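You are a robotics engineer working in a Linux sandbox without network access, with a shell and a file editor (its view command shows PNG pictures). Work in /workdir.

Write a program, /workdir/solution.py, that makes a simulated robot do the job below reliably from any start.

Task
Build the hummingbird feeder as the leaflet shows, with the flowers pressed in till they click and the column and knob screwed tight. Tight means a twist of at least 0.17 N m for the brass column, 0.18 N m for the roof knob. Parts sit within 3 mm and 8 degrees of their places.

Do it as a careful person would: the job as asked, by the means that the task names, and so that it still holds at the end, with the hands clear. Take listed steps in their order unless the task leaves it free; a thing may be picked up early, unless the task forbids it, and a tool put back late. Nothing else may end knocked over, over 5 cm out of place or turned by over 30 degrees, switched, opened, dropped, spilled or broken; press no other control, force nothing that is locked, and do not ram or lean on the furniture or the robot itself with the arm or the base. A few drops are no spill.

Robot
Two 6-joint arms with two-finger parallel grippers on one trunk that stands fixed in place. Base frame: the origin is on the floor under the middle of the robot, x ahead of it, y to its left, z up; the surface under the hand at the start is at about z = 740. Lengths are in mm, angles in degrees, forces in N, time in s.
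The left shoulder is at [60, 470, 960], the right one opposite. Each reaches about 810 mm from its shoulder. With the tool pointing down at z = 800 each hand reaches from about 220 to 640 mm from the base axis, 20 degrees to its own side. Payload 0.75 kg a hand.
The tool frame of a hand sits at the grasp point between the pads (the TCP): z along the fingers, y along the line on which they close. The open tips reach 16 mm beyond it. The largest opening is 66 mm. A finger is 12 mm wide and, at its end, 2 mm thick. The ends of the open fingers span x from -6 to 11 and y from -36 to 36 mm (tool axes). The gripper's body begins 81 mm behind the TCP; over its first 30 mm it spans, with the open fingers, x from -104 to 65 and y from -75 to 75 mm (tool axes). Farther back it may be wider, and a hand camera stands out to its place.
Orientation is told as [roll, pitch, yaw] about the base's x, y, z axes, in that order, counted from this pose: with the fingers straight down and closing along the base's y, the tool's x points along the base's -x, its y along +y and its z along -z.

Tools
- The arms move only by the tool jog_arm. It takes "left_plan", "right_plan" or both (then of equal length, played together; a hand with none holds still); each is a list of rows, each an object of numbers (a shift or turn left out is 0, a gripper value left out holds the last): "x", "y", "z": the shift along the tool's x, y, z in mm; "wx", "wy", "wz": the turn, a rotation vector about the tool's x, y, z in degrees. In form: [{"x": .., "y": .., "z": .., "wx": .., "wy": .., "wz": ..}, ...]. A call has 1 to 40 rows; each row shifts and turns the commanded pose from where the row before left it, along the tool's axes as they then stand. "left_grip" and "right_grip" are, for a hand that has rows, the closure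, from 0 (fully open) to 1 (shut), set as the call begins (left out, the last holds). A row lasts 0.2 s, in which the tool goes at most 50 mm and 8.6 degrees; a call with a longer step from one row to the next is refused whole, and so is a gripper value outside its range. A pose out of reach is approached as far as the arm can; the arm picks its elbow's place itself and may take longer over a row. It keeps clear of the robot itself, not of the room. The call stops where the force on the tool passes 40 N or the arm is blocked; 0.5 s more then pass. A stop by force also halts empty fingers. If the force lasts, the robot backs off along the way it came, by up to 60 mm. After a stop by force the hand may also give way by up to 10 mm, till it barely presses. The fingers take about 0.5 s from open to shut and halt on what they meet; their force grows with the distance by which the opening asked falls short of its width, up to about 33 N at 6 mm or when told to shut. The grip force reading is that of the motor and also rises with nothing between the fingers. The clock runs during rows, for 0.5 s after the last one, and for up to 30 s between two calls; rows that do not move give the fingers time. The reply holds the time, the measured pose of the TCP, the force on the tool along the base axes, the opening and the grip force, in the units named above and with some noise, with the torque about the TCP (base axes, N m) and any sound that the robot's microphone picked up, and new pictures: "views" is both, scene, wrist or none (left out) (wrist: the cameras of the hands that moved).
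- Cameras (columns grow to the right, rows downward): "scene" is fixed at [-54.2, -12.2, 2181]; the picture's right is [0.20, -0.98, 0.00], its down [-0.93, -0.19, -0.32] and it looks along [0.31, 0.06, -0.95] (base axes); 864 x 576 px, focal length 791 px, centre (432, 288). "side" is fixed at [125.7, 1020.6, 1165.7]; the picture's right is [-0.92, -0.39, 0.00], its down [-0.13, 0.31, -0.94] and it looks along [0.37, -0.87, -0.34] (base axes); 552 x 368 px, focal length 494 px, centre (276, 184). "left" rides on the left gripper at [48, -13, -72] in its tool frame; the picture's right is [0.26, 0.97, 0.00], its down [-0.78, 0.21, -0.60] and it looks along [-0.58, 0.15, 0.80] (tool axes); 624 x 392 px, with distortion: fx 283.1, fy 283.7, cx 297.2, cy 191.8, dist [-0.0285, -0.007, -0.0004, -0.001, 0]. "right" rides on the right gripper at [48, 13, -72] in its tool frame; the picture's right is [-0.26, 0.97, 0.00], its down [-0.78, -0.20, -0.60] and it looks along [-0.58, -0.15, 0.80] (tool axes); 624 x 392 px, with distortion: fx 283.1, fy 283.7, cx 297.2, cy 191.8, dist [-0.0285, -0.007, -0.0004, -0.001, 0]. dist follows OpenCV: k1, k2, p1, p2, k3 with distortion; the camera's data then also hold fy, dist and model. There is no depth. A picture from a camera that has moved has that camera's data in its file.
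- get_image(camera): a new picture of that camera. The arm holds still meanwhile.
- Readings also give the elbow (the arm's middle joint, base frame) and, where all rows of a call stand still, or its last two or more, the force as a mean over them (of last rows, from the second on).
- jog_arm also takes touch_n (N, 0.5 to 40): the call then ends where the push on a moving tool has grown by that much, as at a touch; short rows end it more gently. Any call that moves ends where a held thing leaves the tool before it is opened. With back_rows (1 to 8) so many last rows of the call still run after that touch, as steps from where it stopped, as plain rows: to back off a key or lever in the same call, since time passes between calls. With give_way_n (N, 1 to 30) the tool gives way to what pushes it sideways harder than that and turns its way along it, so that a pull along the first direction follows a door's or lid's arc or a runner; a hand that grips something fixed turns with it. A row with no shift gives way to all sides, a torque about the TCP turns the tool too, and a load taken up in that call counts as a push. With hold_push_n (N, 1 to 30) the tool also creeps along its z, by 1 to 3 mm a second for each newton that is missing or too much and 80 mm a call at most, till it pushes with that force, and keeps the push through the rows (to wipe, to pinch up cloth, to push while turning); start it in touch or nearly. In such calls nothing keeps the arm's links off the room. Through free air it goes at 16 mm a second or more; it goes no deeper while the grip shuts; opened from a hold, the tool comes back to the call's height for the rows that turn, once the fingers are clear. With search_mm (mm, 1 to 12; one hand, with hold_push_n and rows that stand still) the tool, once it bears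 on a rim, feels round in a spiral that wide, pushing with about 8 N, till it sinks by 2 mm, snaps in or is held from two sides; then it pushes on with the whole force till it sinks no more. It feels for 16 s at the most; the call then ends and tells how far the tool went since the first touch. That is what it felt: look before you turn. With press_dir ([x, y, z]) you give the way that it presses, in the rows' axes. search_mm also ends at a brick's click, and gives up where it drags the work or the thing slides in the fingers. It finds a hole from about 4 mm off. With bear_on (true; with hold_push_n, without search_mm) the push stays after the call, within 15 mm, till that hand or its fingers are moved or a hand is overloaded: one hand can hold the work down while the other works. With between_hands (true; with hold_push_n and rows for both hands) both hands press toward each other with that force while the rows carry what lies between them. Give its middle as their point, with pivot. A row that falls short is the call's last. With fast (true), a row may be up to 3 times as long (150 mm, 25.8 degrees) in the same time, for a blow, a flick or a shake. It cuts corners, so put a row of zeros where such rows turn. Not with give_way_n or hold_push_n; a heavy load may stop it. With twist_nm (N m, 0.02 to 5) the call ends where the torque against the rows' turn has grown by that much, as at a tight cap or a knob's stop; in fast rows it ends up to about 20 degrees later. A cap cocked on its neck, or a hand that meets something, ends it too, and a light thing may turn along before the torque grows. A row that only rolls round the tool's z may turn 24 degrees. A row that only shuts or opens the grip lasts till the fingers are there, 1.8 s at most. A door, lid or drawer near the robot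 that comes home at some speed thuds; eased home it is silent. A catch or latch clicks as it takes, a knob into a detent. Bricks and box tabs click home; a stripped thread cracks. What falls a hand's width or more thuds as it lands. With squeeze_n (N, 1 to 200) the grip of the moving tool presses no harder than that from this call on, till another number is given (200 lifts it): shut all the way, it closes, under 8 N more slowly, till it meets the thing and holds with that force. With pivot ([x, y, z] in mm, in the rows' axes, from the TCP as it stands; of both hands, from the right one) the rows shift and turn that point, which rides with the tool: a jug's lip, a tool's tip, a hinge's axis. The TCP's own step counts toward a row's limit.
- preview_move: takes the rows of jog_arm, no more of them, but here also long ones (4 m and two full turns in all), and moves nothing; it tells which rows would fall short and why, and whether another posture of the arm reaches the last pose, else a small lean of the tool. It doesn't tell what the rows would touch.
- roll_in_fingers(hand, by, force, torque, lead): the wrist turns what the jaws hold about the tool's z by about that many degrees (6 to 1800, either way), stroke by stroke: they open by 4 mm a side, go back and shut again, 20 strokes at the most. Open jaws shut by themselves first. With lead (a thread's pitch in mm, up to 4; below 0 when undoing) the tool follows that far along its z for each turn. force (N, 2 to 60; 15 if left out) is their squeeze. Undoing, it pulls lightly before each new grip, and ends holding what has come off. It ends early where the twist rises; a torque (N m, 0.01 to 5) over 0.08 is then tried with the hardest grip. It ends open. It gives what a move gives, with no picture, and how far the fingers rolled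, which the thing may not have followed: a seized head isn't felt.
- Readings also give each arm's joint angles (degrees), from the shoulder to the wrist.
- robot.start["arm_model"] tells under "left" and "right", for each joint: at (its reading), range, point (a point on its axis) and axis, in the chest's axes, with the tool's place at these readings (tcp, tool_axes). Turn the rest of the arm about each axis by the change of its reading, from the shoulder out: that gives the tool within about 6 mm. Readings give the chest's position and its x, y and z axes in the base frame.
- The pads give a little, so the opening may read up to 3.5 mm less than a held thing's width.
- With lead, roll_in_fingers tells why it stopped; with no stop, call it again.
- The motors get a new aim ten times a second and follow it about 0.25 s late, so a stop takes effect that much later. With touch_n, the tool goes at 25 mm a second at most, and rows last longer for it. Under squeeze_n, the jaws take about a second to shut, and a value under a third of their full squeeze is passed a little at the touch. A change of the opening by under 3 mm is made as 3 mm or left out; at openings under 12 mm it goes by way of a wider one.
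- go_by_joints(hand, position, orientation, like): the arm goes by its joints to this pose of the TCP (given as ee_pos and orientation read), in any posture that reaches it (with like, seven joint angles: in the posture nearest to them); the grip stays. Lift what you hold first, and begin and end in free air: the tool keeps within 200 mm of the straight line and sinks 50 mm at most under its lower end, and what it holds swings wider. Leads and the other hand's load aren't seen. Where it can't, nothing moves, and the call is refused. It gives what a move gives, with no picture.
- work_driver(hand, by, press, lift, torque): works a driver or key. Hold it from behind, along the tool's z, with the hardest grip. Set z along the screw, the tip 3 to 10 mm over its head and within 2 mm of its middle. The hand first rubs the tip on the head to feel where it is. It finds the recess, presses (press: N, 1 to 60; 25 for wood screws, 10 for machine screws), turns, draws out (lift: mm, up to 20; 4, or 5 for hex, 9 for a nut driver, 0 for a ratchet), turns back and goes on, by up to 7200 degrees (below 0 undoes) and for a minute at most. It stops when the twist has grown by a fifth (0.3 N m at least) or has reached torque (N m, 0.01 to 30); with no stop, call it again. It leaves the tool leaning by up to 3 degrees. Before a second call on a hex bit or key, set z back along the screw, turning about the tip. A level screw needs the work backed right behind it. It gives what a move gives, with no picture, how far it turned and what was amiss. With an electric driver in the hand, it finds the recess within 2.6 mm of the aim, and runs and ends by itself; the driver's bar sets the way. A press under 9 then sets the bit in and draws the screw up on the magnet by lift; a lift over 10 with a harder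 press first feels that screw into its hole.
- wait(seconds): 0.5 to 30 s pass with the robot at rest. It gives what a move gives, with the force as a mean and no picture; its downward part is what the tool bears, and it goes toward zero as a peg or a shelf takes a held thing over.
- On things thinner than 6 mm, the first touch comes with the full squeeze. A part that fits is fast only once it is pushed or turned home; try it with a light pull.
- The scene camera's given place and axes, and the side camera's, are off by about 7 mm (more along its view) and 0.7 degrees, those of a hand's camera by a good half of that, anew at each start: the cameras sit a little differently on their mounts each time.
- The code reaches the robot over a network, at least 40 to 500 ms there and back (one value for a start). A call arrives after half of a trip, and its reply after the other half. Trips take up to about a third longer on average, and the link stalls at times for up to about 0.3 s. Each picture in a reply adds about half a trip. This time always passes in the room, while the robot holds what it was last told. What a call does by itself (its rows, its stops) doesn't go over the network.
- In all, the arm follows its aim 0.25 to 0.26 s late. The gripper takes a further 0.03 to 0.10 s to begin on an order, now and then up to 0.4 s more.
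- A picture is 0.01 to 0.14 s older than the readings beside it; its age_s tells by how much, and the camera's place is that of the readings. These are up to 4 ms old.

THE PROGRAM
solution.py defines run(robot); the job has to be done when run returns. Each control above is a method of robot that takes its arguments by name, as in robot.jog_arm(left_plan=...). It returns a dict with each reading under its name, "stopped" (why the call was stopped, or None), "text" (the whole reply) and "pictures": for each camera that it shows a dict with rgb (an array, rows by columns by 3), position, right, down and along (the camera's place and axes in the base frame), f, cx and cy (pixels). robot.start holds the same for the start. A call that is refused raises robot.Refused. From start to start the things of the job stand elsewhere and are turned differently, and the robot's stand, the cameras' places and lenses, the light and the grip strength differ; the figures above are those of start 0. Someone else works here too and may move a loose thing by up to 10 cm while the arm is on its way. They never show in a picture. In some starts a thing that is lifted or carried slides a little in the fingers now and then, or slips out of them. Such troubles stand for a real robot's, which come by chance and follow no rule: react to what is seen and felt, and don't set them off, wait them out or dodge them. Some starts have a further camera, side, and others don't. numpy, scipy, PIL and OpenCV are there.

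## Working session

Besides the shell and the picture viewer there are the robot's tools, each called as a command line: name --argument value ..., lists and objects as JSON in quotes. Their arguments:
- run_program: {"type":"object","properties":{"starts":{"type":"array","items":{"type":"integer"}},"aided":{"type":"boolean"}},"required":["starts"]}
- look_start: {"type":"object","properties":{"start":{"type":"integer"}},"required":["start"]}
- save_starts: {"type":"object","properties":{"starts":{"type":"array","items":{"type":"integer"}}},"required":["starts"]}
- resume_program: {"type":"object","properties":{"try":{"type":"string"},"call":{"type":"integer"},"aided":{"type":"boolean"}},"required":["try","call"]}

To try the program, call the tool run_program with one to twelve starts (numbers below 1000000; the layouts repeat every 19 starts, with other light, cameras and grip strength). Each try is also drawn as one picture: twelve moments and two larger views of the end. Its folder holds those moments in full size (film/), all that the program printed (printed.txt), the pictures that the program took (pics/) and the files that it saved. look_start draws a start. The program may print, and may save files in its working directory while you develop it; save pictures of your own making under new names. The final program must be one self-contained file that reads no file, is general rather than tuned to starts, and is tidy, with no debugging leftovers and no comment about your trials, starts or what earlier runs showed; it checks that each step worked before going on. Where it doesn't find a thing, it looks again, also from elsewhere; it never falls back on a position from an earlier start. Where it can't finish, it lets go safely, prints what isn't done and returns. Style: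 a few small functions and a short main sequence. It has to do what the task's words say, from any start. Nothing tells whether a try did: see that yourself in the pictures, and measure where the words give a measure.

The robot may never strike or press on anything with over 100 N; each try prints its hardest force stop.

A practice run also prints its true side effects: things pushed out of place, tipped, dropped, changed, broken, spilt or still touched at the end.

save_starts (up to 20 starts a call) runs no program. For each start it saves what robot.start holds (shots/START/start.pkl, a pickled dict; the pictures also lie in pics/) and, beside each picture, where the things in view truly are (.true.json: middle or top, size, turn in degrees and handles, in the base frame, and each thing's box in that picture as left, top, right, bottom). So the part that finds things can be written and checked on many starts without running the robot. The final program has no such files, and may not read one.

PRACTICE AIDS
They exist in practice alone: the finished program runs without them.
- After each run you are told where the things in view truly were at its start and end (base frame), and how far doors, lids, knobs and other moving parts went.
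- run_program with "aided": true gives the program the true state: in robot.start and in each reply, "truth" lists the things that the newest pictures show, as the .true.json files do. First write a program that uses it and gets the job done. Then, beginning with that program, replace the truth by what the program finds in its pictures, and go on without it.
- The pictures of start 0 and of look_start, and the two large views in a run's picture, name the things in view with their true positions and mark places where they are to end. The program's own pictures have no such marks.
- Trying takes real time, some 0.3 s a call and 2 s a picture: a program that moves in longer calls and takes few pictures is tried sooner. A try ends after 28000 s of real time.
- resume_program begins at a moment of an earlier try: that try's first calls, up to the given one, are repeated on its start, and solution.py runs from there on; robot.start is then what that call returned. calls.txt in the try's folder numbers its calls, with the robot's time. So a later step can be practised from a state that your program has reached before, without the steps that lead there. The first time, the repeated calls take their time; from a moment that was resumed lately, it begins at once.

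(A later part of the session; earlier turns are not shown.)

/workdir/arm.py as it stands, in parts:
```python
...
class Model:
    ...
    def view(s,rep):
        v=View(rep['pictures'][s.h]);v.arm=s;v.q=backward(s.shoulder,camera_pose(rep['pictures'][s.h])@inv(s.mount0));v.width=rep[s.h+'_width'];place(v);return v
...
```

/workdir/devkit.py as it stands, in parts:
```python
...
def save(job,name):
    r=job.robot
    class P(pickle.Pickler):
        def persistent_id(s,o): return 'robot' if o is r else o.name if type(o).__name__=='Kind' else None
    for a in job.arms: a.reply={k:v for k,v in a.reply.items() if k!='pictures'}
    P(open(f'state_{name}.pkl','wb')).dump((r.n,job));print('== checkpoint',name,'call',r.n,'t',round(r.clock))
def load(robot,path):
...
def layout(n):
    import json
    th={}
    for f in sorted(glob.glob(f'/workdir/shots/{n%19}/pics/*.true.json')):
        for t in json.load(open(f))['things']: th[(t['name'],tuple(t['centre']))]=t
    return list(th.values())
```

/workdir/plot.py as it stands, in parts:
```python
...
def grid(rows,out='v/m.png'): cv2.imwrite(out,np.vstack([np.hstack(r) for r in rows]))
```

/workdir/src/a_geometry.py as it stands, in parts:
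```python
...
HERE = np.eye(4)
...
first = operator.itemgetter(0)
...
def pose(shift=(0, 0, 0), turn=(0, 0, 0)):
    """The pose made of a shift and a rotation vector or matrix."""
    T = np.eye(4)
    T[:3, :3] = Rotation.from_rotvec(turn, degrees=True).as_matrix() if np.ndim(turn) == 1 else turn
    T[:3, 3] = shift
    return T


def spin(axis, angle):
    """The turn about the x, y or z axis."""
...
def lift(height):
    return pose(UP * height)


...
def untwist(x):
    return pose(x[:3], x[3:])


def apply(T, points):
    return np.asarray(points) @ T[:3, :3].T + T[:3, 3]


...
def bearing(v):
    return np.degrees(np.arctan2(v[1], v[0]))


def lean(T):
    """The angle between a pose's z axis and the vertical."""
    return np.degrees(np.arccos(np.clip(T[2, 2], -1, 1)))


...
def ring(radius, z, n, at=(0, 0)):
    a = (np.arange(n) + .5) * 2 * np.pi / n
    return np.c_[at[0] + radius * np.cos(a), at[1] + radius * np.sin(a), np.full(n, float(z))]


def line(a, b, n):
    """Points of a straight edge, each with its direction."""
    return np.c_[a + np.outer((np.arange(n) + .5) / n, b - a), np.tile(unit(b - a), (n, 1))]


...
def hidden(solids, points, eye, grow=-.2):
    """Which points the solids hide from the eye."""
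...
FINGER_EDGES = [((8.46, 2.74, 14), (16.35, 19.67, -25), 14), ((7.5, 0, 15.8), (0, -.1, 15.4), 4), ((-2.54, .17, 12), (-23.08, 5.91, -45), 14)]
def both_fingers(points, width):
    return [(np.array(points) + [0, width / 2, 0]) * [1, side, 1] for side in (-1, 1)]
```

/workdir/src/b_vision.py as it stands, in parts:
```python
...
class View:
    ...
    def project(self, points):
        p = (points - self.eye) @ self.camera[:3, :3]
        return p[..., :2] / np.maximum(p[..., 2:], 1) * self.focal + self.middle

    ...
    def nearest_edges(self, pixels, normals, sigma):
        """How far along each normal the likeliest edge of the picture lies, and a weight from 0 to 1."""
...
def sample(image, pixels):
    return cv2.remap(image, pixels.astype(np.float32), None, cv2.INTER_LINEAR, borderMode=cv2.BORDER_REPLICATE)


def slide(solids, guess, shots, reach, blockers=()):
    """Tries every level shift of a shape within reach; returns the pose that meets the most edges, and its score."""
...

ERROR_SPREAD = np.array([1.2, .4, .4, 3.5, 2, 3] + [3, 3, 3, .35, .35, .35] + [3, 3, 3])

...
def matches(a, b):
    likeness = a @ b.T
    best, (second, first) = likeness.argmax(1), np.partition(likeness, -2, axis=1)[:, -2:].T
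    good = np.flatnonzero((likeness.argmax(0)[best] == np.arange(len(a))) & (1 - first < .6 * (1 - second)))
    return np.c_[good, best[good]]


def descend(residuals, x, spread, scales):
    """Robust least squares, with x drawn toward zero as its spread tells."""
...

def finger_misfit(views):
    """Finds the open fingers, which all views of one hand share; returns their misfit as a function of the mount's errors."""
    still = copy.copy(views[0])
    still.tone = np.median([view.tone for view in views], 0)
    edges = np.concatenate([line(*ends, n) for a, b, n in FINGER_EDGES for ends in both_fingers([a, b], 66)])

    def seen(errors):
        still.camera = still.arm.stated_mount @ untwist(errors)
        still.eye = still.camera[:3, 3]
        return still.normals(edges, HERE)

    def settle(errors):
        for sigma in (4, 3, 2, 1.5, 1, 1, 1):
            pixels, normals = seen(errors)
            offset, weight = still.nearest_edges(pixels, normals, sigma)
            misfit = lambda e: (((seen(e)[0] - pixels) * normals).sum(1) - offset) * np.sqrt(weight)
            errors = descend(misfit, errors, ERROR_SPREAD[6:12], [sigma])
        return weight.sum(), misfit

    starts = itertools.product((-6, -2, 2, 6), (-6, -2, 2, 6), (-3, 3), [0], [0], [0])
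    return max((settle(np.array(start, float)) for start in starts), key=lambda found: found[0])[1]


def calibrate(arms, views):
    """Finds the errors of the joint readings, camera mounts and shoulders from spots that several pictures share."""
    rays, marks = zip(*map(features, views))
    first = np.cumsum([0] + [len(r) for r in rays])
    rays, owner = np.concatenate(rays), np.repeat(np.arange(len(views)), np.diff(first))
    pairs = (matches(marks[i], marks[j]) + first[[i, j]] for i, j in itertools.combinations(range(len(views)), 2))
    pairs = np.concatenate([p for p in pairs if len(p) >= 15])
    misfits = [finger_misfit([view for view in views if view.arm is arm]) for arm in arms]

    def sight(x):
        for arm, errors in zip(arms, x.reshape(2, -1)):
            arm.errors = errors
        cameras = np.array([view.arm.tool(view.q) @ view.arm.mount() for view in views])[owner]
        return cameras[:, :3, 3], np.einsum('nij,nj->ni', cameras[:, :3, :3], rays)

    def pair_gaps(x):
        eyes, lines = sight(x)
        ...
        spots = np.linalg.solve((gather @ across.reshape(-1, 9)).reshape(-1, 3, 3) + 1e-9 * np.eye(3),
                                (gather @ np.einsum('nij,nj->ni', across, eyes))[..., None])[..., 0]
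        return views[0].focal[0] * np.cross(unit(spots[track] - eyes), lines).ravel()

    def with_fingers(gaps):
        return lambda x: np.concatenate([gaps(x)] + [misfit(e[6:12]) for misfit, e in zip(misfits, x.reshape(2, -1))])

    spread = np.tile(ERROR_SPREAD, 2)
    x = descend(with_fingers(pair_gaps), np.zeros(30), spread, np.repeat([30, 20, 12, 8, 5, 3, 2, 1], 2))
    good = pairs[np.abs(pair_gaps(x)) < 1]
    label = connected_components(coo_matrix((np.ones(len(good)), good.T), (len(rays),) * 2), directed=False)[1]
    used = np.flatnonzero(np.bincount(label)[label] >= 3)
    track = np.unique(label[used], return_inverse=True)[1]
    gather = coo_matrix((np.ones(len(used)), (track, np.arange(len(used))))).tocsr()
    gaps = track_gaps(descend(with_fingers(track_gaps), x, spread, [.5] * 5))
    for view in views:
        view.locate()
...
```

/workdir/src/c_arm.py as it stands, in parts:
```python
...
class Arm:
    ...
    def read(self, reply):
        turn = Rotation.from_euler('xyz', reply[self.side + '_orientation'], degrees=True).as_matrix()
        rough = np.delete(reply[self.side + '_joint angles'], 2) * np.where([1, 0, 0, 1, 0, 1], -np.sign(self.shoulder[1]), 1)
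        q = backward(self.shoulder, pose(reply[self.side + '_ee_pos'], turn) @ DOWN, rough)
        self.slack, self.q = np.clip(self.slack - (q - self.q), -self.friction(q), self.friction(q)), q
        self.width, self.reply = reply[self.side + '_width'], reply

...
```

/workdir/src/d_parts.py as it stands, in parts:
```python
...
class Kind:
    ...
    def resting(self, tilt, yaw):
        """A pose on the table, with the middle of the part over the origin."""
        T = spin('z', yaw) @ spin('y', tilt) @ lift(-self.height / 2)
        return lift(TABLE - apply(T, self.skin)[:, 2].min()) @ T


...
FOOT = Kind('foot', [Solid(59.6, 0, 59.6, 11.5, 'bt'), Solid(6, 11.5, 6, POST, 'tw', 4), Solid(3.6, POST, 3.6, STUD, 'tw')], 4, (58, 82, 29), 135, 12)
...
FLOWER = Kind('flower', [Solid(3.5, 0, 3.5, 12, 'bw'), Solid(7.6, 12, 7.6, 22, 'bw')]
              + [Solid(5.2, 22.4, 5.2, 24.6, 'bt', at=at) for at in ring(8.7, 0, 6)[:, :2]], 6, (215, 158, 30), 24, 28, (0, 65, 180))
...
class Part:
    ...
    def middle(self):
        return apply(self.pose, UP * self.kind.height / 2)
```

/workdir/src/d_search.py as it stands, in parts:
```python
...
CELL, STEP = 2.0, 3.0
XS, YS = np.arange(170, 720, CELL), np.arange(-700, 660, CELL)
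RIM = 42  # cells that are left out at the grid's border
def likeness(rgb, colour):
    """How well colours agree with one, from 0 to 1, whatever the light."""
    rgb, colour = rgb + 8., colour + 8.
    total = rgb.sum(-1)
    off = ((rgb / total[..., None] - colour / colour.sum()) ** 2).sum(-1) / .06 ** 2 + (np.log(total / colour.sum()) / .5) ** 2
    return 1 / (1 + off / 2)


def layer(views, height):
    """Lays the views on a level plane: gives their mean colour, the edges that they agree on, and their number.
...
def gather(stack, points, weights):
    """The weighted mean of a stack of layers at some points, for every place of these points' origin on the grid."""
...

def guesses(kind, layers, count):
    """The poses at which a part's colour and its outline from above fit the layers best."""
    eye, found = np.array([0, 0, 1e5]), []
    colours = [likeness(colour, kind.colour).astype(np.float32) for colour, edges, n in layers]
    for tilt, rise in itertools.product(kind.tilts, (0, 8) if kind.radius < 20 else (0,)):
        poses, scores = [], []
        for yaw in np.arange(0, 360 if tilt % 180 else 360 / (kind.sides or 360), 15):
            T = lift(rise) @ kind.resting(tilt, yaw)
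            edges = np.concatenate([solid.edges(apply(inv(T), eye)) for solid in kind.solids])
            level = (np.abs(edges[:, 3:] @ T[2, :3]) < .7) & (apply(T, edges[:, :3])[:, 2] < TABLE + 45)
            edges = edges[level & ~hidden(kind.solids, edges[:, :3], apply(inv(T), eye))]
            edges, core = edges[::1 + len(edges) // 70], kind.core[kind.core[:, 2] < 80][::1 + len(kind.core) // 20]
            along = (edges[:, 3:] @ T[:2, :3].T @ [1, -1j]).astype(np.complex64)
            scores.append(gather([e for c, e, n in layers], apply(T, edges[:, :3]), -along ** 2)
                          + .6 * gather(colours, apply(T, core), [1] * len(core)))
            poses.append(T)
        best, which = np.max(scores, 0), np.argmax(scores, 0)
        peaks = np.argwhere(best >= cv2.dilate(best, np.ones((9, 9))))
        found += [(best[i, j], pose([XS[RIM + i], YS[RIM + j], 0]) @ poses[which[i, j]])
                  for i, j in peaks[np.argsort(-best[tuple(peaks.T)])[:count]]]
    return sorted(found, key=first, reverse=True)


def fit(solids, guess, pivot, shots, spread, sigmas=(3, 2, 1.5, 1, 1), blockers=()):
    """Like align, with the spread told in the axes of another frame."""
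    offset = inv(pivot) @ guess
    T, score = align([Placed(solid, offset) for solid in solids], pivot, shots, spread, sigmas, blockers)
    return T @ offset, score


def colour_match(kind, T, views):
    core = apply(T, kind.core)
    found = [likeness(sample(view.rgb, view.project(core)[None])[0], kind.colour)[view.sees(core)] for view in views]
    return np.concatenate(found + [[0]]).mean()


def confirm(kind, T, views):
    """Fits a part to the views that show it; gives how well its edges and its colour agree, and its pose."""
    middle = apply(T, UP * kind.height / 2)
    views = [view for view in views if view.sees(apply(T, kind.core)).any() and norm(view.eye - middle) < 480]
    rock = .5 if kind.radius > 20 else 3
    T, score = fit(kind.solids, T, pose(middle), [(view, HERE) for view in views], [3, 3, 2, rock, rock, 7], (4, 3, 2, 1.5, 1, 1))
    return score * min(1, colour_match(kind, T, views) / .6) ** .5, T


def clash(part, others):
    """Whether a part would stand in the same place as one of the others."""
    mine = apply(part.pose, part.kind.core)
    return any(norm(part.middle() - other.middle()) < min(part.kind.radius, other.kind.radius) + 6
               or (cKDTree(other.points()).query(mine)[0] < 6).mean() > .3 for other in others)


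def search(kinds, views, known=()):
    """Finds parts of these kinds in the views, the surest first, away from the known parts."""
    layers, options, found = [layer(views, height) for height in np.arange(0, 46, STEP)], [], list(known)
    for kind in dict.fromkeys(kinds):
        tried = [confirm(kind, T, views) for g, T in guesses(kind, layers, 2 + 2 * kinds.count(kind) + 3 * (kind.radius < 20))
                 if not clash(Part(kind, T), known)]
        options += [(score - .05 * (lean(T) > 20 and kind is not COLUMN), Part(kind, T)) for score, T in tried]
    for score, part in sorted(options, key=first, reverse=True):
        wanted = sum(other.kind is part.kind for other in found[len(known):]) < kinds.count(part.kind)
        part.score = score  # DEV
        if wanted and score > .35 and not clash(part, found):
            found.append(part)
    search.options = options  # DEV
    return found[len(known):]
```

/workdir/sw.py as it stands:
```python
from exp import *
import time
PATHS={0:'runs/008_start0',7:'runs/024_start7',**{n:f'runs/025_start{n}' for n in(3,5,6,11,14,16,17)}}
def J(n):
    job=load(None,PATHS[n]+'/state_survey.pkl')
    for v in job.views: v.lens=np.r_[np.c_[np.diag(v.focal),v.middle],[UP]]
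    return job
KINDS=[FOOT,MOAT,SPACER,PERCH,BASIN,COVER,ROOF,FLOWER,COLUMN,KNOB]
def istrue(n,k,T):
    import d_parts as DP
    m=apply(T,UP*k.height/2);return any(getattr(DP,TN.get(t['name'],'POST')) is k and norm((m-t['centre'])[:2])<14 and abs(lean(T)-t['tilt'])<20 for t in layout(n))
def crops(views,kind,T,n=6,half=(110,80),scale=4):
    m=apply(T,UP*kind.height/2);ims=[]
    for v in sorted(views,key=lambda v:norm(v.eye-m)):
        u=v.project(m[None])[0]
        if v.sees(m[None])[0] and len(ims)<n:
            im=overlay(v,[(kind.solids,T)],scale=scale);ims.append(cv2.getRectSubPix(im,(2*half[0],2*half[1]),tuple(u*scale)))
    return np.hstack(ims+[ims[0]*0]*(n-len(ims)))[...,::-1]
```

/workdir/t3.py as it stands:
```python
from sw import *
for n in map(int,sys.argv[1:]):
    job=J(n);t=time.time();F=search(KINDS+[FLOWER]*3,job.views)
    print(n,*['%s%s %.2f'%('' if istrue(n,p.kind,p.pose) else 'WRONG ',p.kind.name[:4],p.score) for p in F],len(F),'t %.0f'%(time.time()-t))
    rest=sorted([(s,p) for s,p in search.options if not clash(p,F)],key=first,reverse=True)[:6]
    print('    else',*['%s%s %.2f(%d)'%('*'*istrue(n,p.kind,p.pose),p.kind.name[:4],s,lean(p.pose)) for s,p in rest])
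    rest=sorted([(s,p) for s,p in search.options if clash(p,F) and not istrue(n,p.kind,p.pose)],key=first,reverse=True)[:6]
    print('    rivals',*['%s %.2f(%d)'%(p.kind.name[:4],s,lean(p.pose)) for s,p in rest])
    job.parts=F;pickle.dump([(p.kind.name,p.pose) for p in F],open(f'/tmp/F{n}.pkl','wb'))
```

View /workdir/v/m.png

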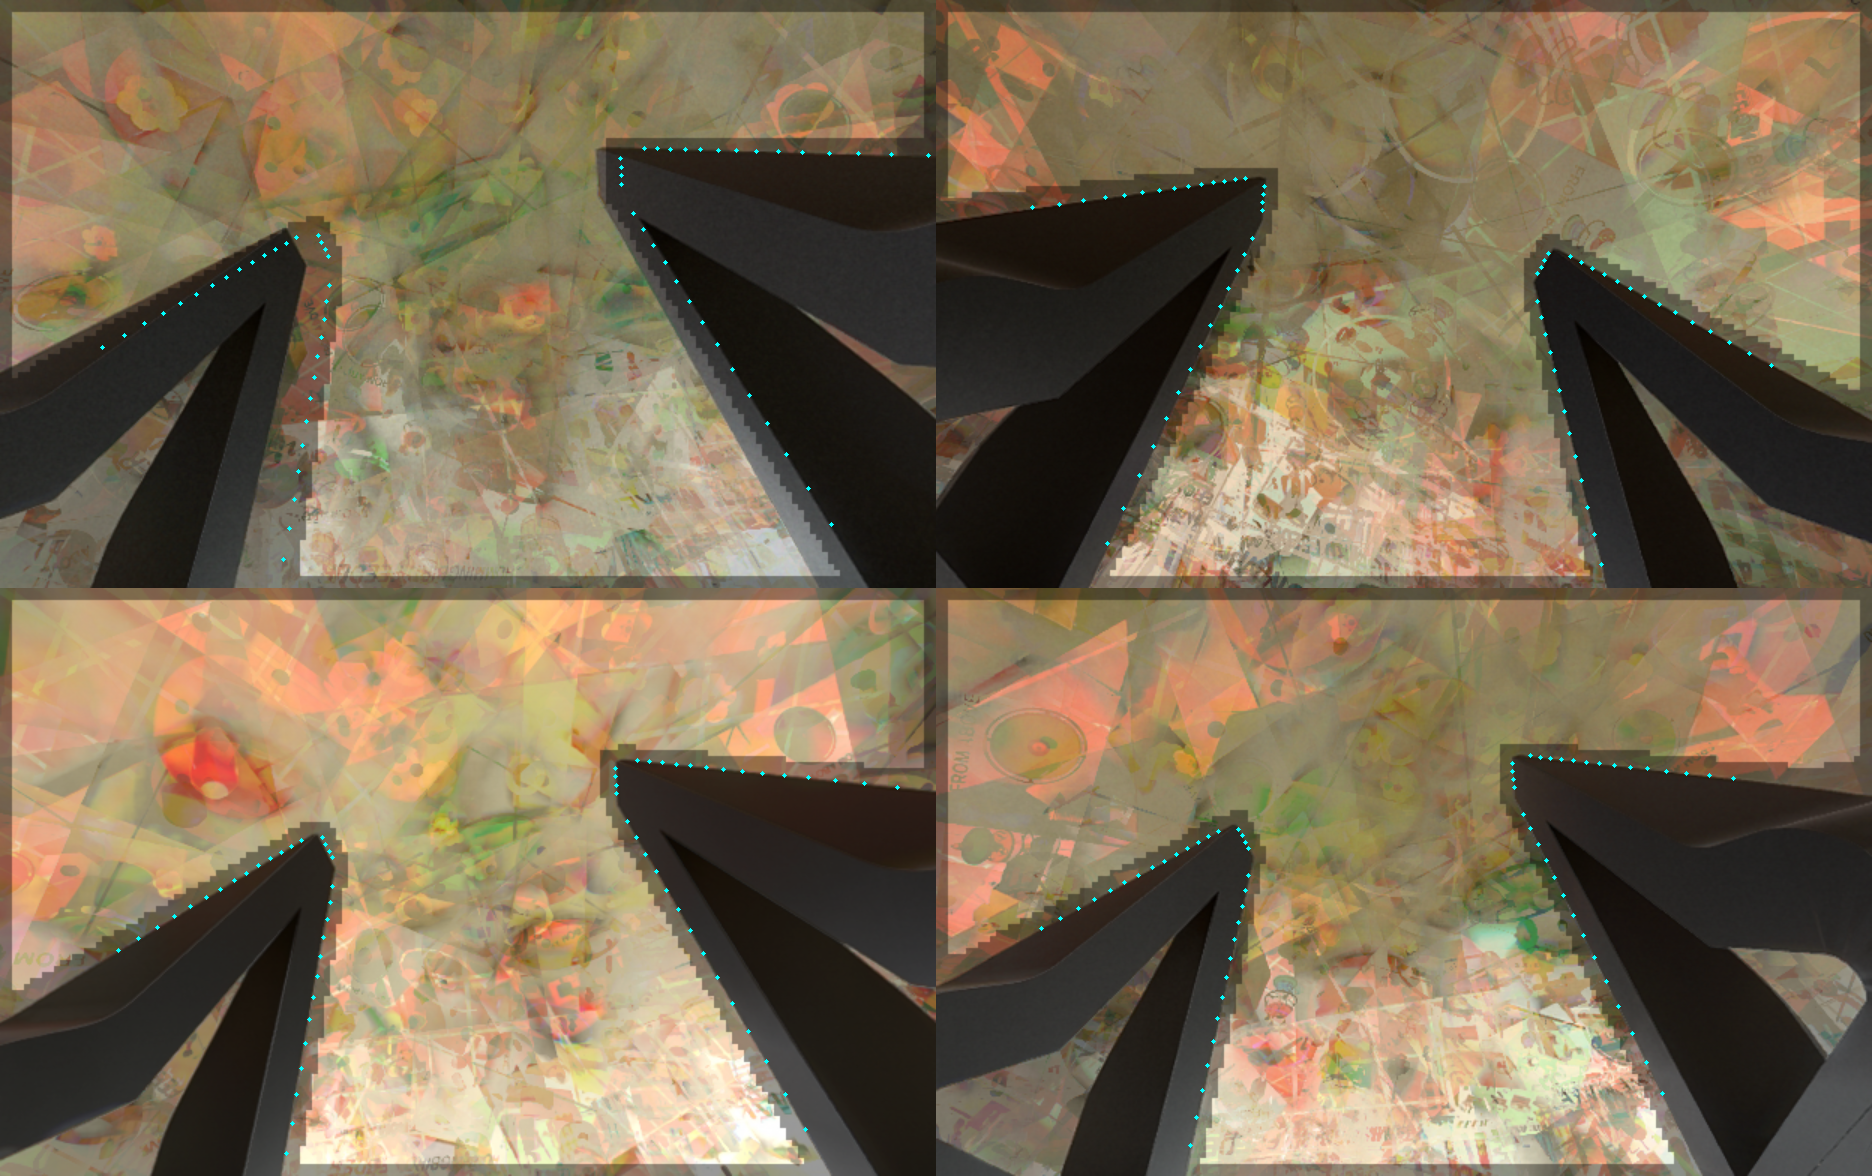

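```bash
cd /workdir; python3 - <<'E'
s=open('src/b_vision.py').read()
a=s.index("def finger_misfit");b=s.index("def calibrate")
s=s[:a]+'''def find_fingers(arm, views):
    """Sets a camera's mount by the open fingers, which all its views share; gives their misfit as a function of its errors."""
    still = copy.copy(views[0])
    still.tone = np.median([view.tone for view in views], 0)
    edges = np.concatenate([line(*ends, n) for a, b, n in FINGER_EDGES for ends in both_fingers([a, b], 66)])

    def seen(errors):
        still.camera = arm.stated_mount @ untwist(errors)
        still.eye = still.camera[:3, 3]
        return still.normals(edges, HERE)

    normals = seen(np.zeros(6))[1]
    shifts = np.array(list(itertools.product(np.arange(-17, 17.1, .8), np.arange(-17, 17.1, .8), np.arange(-15, 16, 3))))
    pixels = still.project(edges[:, :3] - (shifts @ arm.stated_mount[:3, :3].T)[:, None])
    contrast = norm(sample(still.tone, pixels + 3 * normals) - sample(still.tone, pixels - 3 * normals), axis=2)
    errors = np.r_[shifts[np.minimum(contrast, 120).sum(1).argmax()], 0, 0, 0]
    for sigma in (3, 2, 1.5, 1, 1, 1):
        pixels, normals = seen(errors)
        offset, weight = still.nearest_edges(pixels, normals, sigma)
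        misfit = lambda e: (((seen(e)[0] - pixels) * normals).sum(1) - offset) * np.sqrt(weight)
        errors = descend(misfit, errors, ERROR_SPREAD[6:12], [sigma])
    arm.errors[6:12] = errors
    return misfit


'''+s[b:]
s=s.replace("""    misfits = [finger_misfit([view for view in views if view.arm is arm]) for arm in arms]
""","")
s=s.replace("""    rays, marks = zip(*map(features, views))
""","""    misfits = [find_fingers(arm, [view for view in views if view.arm is arm]) for arm in arms]
    rays, marks = zip(*map(features, views))
""")
s=s.replace("descend(with_fingers(pair_gaps), np.zeros(30), spread","descend(with_fingers(pair_gaps), np.concatenate([arm.errors for arm in arms]), spread")
s=s.replace("[3, 3, 3, .35, .35, .35]","[4, 4, 4, .35, .35, .35]")
s=s.replace("""    first = np.cumsum([0] + [len(r) for r in rays])
    rays, owner = np.concatenate(rays), np.repeat(np.arange(len(views)), np.diff(first))
    pairs = (matches(marks[i], marks[j]) + first[[i, j]]""","""    begins = np.cumsum([0] + [len(r) for r in rays])
    rays, owner = np.concatenate(rays), np.repeat(np.arange(len(views)), np.diff(begins))
    pairs = (matches(marks[i], marks[j]) + begins[[i, j]]""")
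open('src/b_vision.py','w').write(s)
E
cat > t4.py <<'E'
from sw import *
class Rb: n=38;clock=0
for n in map(int,sys.argv[1:]):
    job=J(n);old=[a.errors.copy() for a in job.arms]
    for a in job.arms: a.errors=np.zeros(15)
    t=time.time();print(n,calibrate(job.arms,job.views),round(time.time()-t),[np.abs(a.errors-o).max().round(2) for a,o in zip(job.arms,old)],job.arms[1].errors[6:12])
    job.robot=r=Rb()
    for a in job.arms: a.robot=r
    os.makedirs(f'/tmp/s{n}',exist_ok=True);os.chdir(f'/tmp/s{n}');save(job,'survey');os.chdir('/workdir')
E
python3 t4.py 17 3 14 0 7 | grep -v == > /tmp/o1 & python3 t4.py 5 16 11 6 | grep -v == > /tmp/o5; wait; cat /tmp/o1 /tmp/o5
sed -i "s#load(None,PATHS\[n\]+'/state_survey.pkl')#load(None,f'/tmp/s{n}/state_survey.pkl')#" sw.py
python3 t3.py 17 3 14 0 7 > /tmp/o1 & python3 t3.py 5 16 11 6 > /tmp/o5; wait; cat /tmp/o1 /tmp/o5 | grep -v else
```

```text
calibration 2848 1129 533 0.129
17 True 6 [np.float64(1.55), np.float64(1.4)] [ 1.37 -0.04 -1.07 -0.17 -0.06 -0.61]
calibration 3644 1398 726 0.127
3 True 6 [np.float64(0.81), np.float64(1.0)] [-4.77 -1.87  4.36  0.08  0.14  0.  ]
calibration 2583 1017 538 0.133
14 True 5 [np.float64(0.5), np.float64(0.48)] [-1.61  0.86  1.22  0.32  0.11  0.02]
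calibration 3641 1390 728 0.13
0 True 6 [np.float64(0.18), np.float64(0.18)] [-4.11 -1.02 -0.8   0.09 -0.31  0.05]
calibration 4267 1544 832 0.108
7 True 4 [np.float64(0.67), np.float64(0.67)] [ 1.68 -2.26  5.87  0.13 -0.    0.4 ]
calibration 3370 1466 802 0.124
5 True 6 [np.float64(1.02), np.float64(0.38)] [-1.    2.69 -2.82  0.02 -0.05 -0.06]
calibration 2637 956 450 0.129
16 True 6 [np.float64(1.49), np.float64(6.58)] [ 1.19  2.03  8.32  0.26 -0.01  0.08]
calibration 3634 1450 809 0.098
11 True 6 [np.float64(0.48), np.float64(0.48)] [ 2.62 -1.74 -3.2  -0.48 -0.05  0.04]
calibration 3722 1433 808 0.116
6 True 6 [np.float64(0.4), np.float64(1.16)] [ 0.45  0.47 -9.12  0.12 -0.17  0.11]
17 cove 0.88 spac 0.87 basi 0.84 roof 0.80 colu 0.77 knob 0.75 flow 0.74 flow 0.70 flow 0.70 flow 0.69 perc 0.67 ant  0.65 foot 0.42 13 t 21
    rivals colu 0.54(91) flow 0.52(3) knob 0.51(141) knob 0.49(4) knob 0.45(5) flow 0.45(1)
3 cove 0.86 spac 0.83 basi 0.79 roof 0.77 perc 0.76 colu 0.71 knob 0.70 flow 0.67 flow 0.61 ant  0.57 foot 0.53 WRONG flow 0.52 flow 0.50 13 t 24
    rivals flow 0.52(2) flow 0.50(177) flow 0.48(173) colu 0.47(84) knob 0.46(136) knob 0.46(84)
14 spac 0.85 basi 0.85 roof 0.82 perc 0.78 colu 0.75 flow 0.73 flow 0.73 knob 0.73 flow 0.71 flow 0.70 ant  0.68 cove 0.67 foot 0.47 13 t 21
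    rivals flow 0.61(67) colu 0.60(87) flow 0.59(67) flow 0.59(67) knob 0.51(137) knob 0.48(2)
0 cove 0.86 spac 0.80 basi 0.79 roof 0.77 perc 0.74 colu 0.72 knob 0.72 flow 0.69 flow 0.69 flow 0.67 foot 0.67 flow 0.66 ant  0.58 13 t 22
    rivals colu 0.59(91) colu 0.58(89) knob 0.54(141) colu 0.52(88) knob 0.45(143) knob 0.43(84)
7 spac 0.82 basi 0.82 cove 0.81 roof 0.75 knob 0.72 colu 0.71 perc 0.71 flow 0.68 flow 0.68 ant  0.67 flow 0.66 flow 0.63 foot 0.40 13 t 18
    rivals colu 0.52(91) knob 0.51(141) flow 0.44(74) knob 0.42(140) flow 0.41(73) knob 0.39(2)
5 cove 0.84 spac 0.79 roof 0.75 basi 0.74 flow 0.71 colu 0.70 flow 0.70 flow 0.68 knob 0.68 ant  0.67 perc 0.64 WRONG flow 0.45 foot 0.39 13 t 23
    rivals knob 0.49(137) knob 0.47(141) knob 0.46(2) knob 0.45(86) flow 0.45(3) flow 0.44(173)
16 basi 0.90 cove 0.87 spac 0.84 roof 0.82 colu 0.79 perc 0.78 knob 0.74 ant  0.72 flow 0.71 flow 0.68 flow 0.55 flow 0.55 foot 0.45 13 t 22
    rivals flow 0.56(68) flow 0.51(68) knob 0.51(138) knob 0.49(92) knob 0.48(2) knob 0.47(1)
11 basi 0.81 cove 0.81 spac 0.80 perc 0.74 roof 0.73 colu 0.71 knob 0.69 flow 0.66 flow 0.65 ant  0.62 flow 0.61 flow 0.60 foot 0.43 13 t 21
    rivals knob 0.47(139) knob 0.46(82) knob 0.44(140) knob 0.44(1) knob 0.43(2) knob 0.42(97)
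6 cove 0.89 basi 0.84 spac 0.83 perc 0.81 colu 0.80 roof 0.80 knob 0.72 ant  0.70 flow 0.68 flow 0.65 foot 0.63 flow 0.62 flow 0.49 13 t 21
    rivals colu 0.62(89) flow 0.48(68) knob 0.47(136) knob 0.46(1) knob 0.46(3) knob 0.44(129)
```

```bash
cd /workdir; python3 - <<'E'
s=open('src/d_search.py').read()
a=s.index("def guesses");b=s.index("def fit(")
s=s[:a]+'''def fitness(kind, T, edges, colours):
    """How well a part's outline from above and its colour fit the layers, with the part at every cell of the grid."""
    eye = apply(inv(T), 1e5 * UP)
    lines = np.concatenate([solid.edges(eye) for solid in kind.solids])
    level = (np.abs(lines[:, 3:] @ T[2, :3]) < .7) & (apply(T, lines[:, :3])[:, 2] < TABLE + 45)
    lines = lines[level & ~hidden(kind.solids, lines[:, :3], eye)]
    lines, core = lines[::1 + len(lines) // 70], kind.core[kind.core[:, 2] < 80][::1 + len(kind.core) // 20]
    along = (lines[:, 3:] @ T[:2, :3].T @ [1, -1j]).astype(np.complex64)
    return gather(edges, apply(T, lines[:, :3]), -along ** 2) + gather(colours, apply(T, core), [.6] * len(core))


def guesses(kind, layers, known):
    """For one likely place after the other, the poses in which a part may lie there, the likeliest first."""
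    edges, colours = [edges for colour, edges, n in layers], [likeness(colour, kind.colour).astype(np.float32) for colour, edges, n in layers]
    poses = [lift(rise) @ kind.resting(tilt, yaw) for tilt in kind.tilts for rise in ((0, 8) if kind.radius < 20 else (0,))
             for yaw in np.arange(0, 360 if tilt % 180 else 360 / (kind.sides or 360), 15)]
    scores = np.array([fitness(kind, T, edges, colours) for T in poses])
    best, x, y = scores.max(0), XS[RIM:-RIM, None], YS[None, RIM:-RIM]
    for part in known:
        best[np.hypot(x - part.middle()[0], y - part.middle()[1]) < min(kind.radius, part.kind.radius) + 5] = -1
    while True:
        i, j = np.unravel_index(best.argmax(), best.shape)
        near = np.argwhere(np.hypot(x - x[i], y - y[:, j]) < 13)
        local = scores[:, near[:, 0], near[:, 1]]
        yield [pose([*[XS[RIM], YS[RIM]] + CELL * near[local[k].argmax()], 0]) @ poses[k] for k in np.argsort(-local.max(1))]
        best[np.hypot(x - x[i], y - y[:, j]) < kind.radius + 6] = -1


'''+s[b:]
a=s.index("def search")
s=s[:a]+'''def identify(kind, poses, views):
    """The best fit from any of these poses, with its score."""
    score, T = 0, poses[0]
    for guess in poses[:14]:
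        score, T = max((score, T), confirm(kind, guess, views), key=first)
        if score > .68:
            break
    return max([(score, T)] + [confirm(kind, T @ spin('z', side * 120 / kind.sides), views) for side in (-1, 1) if kind.sides], key=first)


def search(kinds, views, known=()):
    """Finds parts of these kinds in the views, away from the known parts."""
    layers, found = [layer(views, height) for height in np.arange(0, 46, STEP)], list(known)
    search.options = []  # DEV
    for kind in dict.fromkeys(kinds):
        options, wanted = [], kinds.count(kind)
        for poses in itertools.islice(guesses(kind, layers, found), 3 + 2 * wanted):
            if not clash(Part(kind, poses[0]), found):
                options.append(identify(kind, poses, views))
            if sum(score > .62 for score, T in options) >= wanted:
                break
        search.options += [(score, Part(kind, T)) for score, T in options]  # DEV
        for score, T in sorted(options, key=first, reverse=True):
            if wanted and score > .42 and not clash(Part(kind, T), found):
                found.append(Part(kind, T))
                found[-1].score = score  # DEV
                wanted -= 1
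    return found[len(known):]
'''
open('src/d_search.py','w').write(s)
E
sed -i 's/^KINDS=.*/KINDS=[FOOT,MOAT,PERCH,BASIN,COVER,ROOF,SPACER,COLUMN,KNOB,FLOWER]/' sw.py
python3 t3.py 17 3 14 0 7 > /tmp/o1 & python3 t3.py 5 16 11 6 > /tmp/o5; wait; cat /tmp/o1 /tmp/o5 | grep -v rivals
```

```text
17 foot 0.44 ant  0.65 perc 0.71 basi 0.84 cove 0.88 roof 0.80 spac 0.87 colu 0.77 knob 0.75 flow 0.74 flow 0.70 flow 0.69 WRONG flow 0.48 13 t 19
    else flow 0.40(60) flow 0.40(61) flow 0.39(68) foot 0.22(0) foot 0.21(1) foot 0.19(0)
3 foot 0.58 ant  0.57 perc 0.76 basi 0.79 cove 0.86 roof 0.77 spac 0.83 colu 0.71 knob 0.70 flow 0.60 WRONG flow 0.42 11 t 27
    else flow 0.41(77) flow 0.39(75) flow 0.35(57) flow 0.33(58) flow 0.33(66) foot 0.21(1)
14 foot 0.46 ant  0.68 perc 0.78 basi 0.85 cove 0.89 roof 0.82 spac 0.85 colu 0.75 knob 0.73 flow 0.73 flow 0.73 flow 0.71 flow 0.70 13 t 17
    else flow 0.39(69) flow 0.37(58) foot 0.26(0) foot 0.24(1) foot 0.21(0)
0 foot 0.67 ant  0.58 perc 0.74 basi 0.79 cove 0.86 roof 0.77 spac 0.80 colu 0.72 knob 0.72 flow 0.69 flow 0.69 11 t 22
    else flow 0.39(58) flow 0.38(56) flow 0.35(62) flow 0.34(57) flow 0.34(62) flow 0.33(64)
7 foot 0.54 ant  0.67 perc 0.71 basi 0.82 cove 0.81 roof 0.75 spac 0.82 colu 0.72 knob 0.72 flow 0.68 flow 0.68 flow 0.66 flow 0.63 13 t 17
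    else flow 0.37(57) flow 0.34(66) flow 0.34(64) foot 0.20(0) foot 0.19(0) foot 0.19(0)
5 foot 0.44 ant  0.67 perc 0.64 basi 0.74 cove 0.84 roof 0.75 spac 0.79 colu 0.70 knob 0.68 flow 0.71 flow 0.70 flow 0.68 WRONG flow 0.43 13 t 22
    else spac 0.53(92) spac 0.51(93) flow 0.36(86) flow 0.35(70) flow 0.32(70) flow 0.26(67)
16 foot 0.55 ant  0.72 perc 0.78 basi 0.90 cove 0.87 roof 0.82 spac 0.84 colu 0.78 knob 0.74 flow 0.71 WRONG flow 0.43 11 t 20
    else flow 0.37(63) flow 0.36(58) flow 0.35(66) flow 0.35(62) flow 0.35(63) flow 0.34(67)
11 foot 0.48 ant  0.62 perc 0.74 basi 0.81 cove 0.81 roof 0.73 spac 0.80 colu 0.71 knob 0.69 flow 0.66 flow 0.65 flow 0.60 12 t 25
    else flow 0.38(83) flow 0.36(63) flow 0.36(59) flow 0.34(61) flow 0.33(69) flow 0.32(60)
6 foot 0.68 ant  0.70 perc 0.81 basi 0.84 cove 0.89 roof 0.80 spac 0.83 colu 0.80 knob 0.72 WRONG flow 0.42 10 t 20
    else flow 0.38(60) flow 0.37(56) flow 0.37(61) flow 0.36(63) flow 0.36(65) flow 0.35(80)
```

```bash
cd /workdir; python3 - <<'E'
s=open('src/d_search.py').read()
s=s.replace("""    return gather(edges, apply(T, lines[:, :3]), -along ** 2) + gather(colours, apply(T, core), [.6] * len(core))
""","""    around = ring(min(80, max(kind.radius, kind.height / 3) + 9), TABLE + 8, 12)
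    return (gather(edges, apply(T, lines[:, :3]), -along ** 2)
            + gather(colours, apply(T, core), [1.2] * len(core)) - gather(colours, around, [1] * 12))
""")
open('src/d_search.py','w').write(s)
E
cat > t4.py <<'E'
from sw import *
KN={k.name:k for k in KINDS}
rows=[]
for n in map(int,sys.argv[1:]):
    job=J(n);F=[Part(KN[k],T) for k,T in pickle.load(open(f'/tmp/F{n}.pkl','rb')) if k!='flower']
    L=[layer(job.views,h) for h in np.arange(0,46,STEP)]
    tr=[np.array(t['centre']) for t in layout(n) if 'flower' in t['name']]
    print(n,*['%s%.2f(%d)'%('*'*any(norm(apply(P[0],13*UP)[:2]-t[:2])<16 for t in tr),confirm(FLOWER,P[0],job.views)[0],lean(P[0])) for P in itertools.islice(guesses(FLOWER,L,F),10)],'foot yaw',round(bearing(F[0].pose[:,0])%90),[t['yaw']%90 for t in layout(n) if 'foot' in t['name']])
    if n in(17,5): rows.append(crops(job.views,FOOT,F[0].pose,5,(190,190),2))
if rows: cv2.imwrite(f'v/m{sys.argv[1]}.png',np.vstack(rows))
E
python3 t4.py 17 3 14 0 5 > /tmp/o1 & python3 t4.py 7 16 11 6 > /tmp/o5; wait; cat /tmp/o1 /tmp/o5
```

```text
17 *0.70(0) *0.70(0) *0.74(0) 0.40(65) 0.39(65) 0.44(65) 0.37(65) 0.45(65) *0.36(180) 0.38(65) foot yaw 26 [86.0]
3 *0.50(65) *0.60(0) *0.67(0) 0.44(65) 0.32(65) 0.37(65) *0.48(65) 0.31(65) 0.32(65) 0.33(65) foot yaw 4 [3.0]
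14 *0.71(0) *0.73(0) *0.73(0) *0.70(0) 0.65(65) 0.64(65) 0.36(65) 0.34(65) 0.47(65) 0.39(65) foot yaw 23 [6.0]
0 *0.69(0) *0.69(0) *0.66(0) *0.67(0) 0.31(65) 0.30(65) 0.38(65) 0.31(65) 0.25(65) 0.29(65) foot yaw 1 [0.0]
5 *0.71(0) *0.70(0) *0.68(0) 0.32(65) 0.38(65) *0.61(65) 0.42(65) 0.15(65) 0.40(65) 0.30(65) foot yaw 87 [80.0]
7 *0.68(0) *0.66(0) *0.68(0) *0.63(0) 0.47(65) 0.32(65) 0.29(65) 0.38(65) 0.30(65) 0.30(65) foot yaw 80 [83.0]
16 *0.68(0) *0.71(0) 0.55(65) *0.55(0) 0.39(65) 0.27(65) *0.55(0) 0.34(65) 0.36(65) 0.30(65) foot yaw 26 [12.0]
11 *0.65(0) *0.66(0) *0.60(0) 0.41(65) *0.61(0) 0.34(65) 0.36(65) 0.29(65) 0.33(65) 0.30(65) foot yaw 55 [22.0]
6 *0.69(0) *0.65(0) *0.62(0) 0.42(65) 0.53(65) 0.36(65) 0.32(65) 0.34(65) 0.34(65) 0.37(65) foot yaw 87 [85.0]
```

View /workdir/v/m17.png

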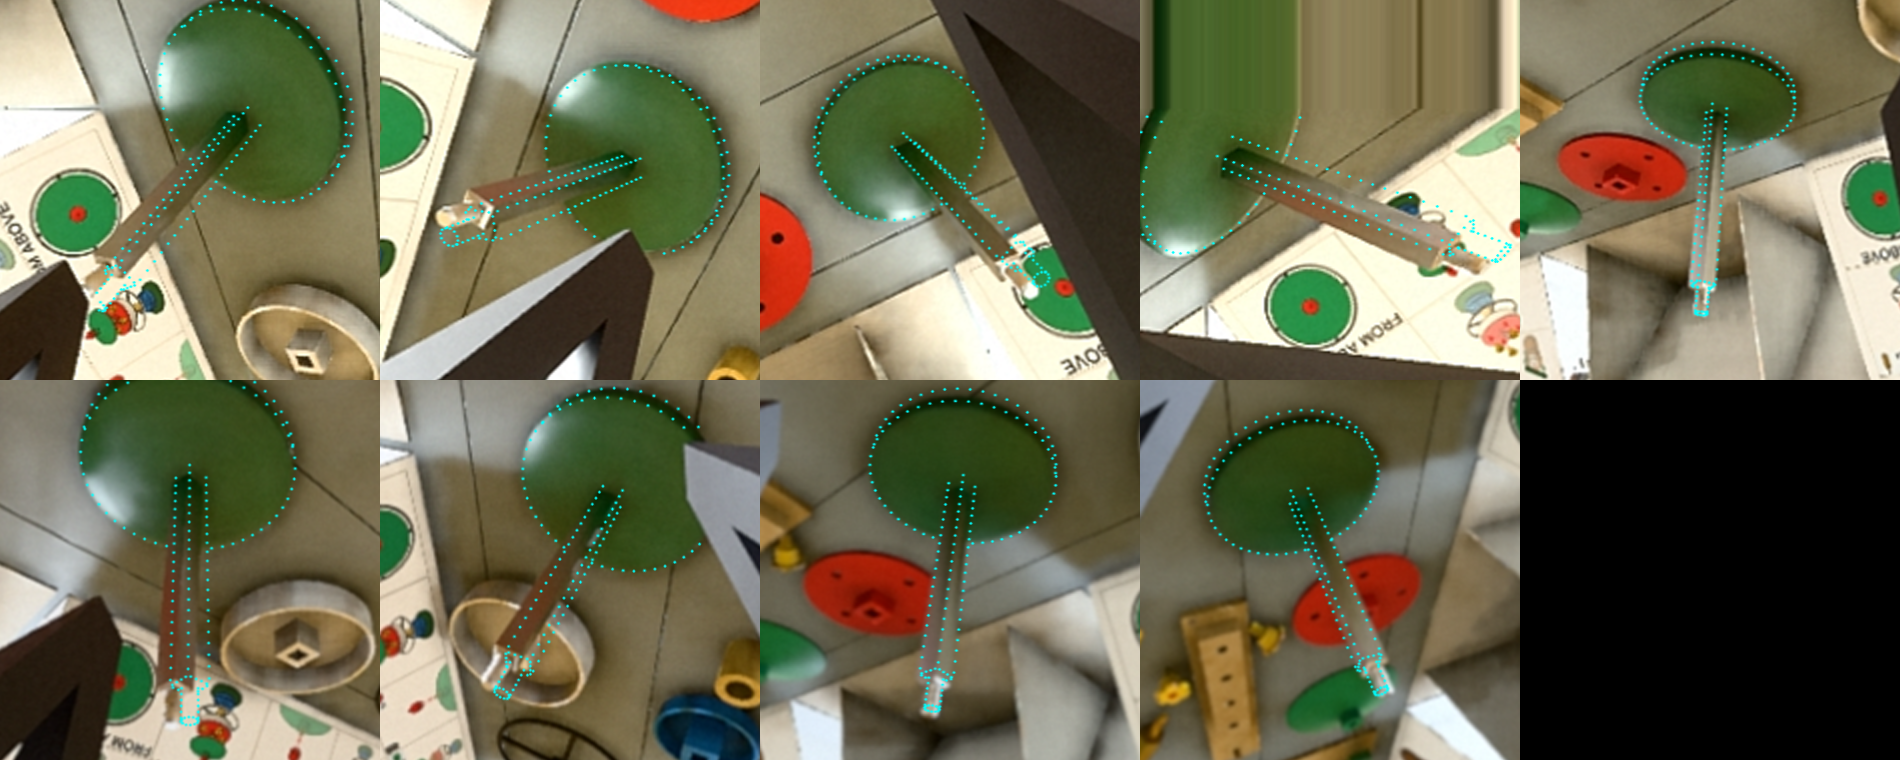

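```bash
cd /workdir; python3 - <<'E'
s=open('src/d_search.py').read()
s=s.replace("""    T, score = fit(kind.solids, T, pose(middle), [(view, HERE) for view in views], [3, 3, 2, rock, rock, 7], (4, 3, 2, 1.5, 1, 1))
""","""    shots = [(view, HERE) for view in views]
    T, score = fit(kind.solids, slide(kind.solids, T, shots, 8)[0], pose(middle), shots, [3, 3, 2, rock, rock, 7])
""")
open('src/d_search.py','w').write(s)
E
cat > t4.py <<'E'
from sw import *
KN={k.name:k for k in KINDS}
rows=[]
for n,idx in ((14,(4,5)),(16,(2,3)),(6,(4,)),(17,(8,)),(3,(0,6))):
    job=J(n);F=[Part(KN[k],T) for k,T in pickle.load(open(f'/tmp/F{n}.pkl','rb')) if k!='flower']
    L=[layer(job.views,h) for h in np.arange(0,46,STEP)]
    G=list(itertools.islice(guesses(FLOWER,L,F),10))
    for i in idx:
        s,T=identify(FLOWER,G[i],job.views);print(n,i,round(s,2),T[:3,3],round(lean(T)),round(colour_match(FLOWER,T,job.views),2));rows.append(crops(job.views,FLOWER,T,4,(110,100),4))
cv2.imwrite('v/m.png',np.vstack([np.hstack(rows[i:i+2]) for i in range(0,8,2)]))
E
python3 t4.py
```

```text
14 4 0.68 [ 358.68 -415.67  743.04] 67 0.56
14 5 0.67 [ 357.68 -412.05  743.04] 67 0.56
16 2 0.56 [ 407.89 -204.17  751.4 ] 68 0.65
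16 3 0.55 [ 369.04 -417.92  740.84] 0 0.44
6 4 0.51 [351.72 -96.87 753.45] 69 0.62
17 8 0.73 [ 349.68 -532.44  743.41] 3 0.69
3 0 0.66 [ 386.68 -146.6   747.76] 65 0.71
3 6 0.65 [ 386.49 -147.    747.82] 62 0.71
```

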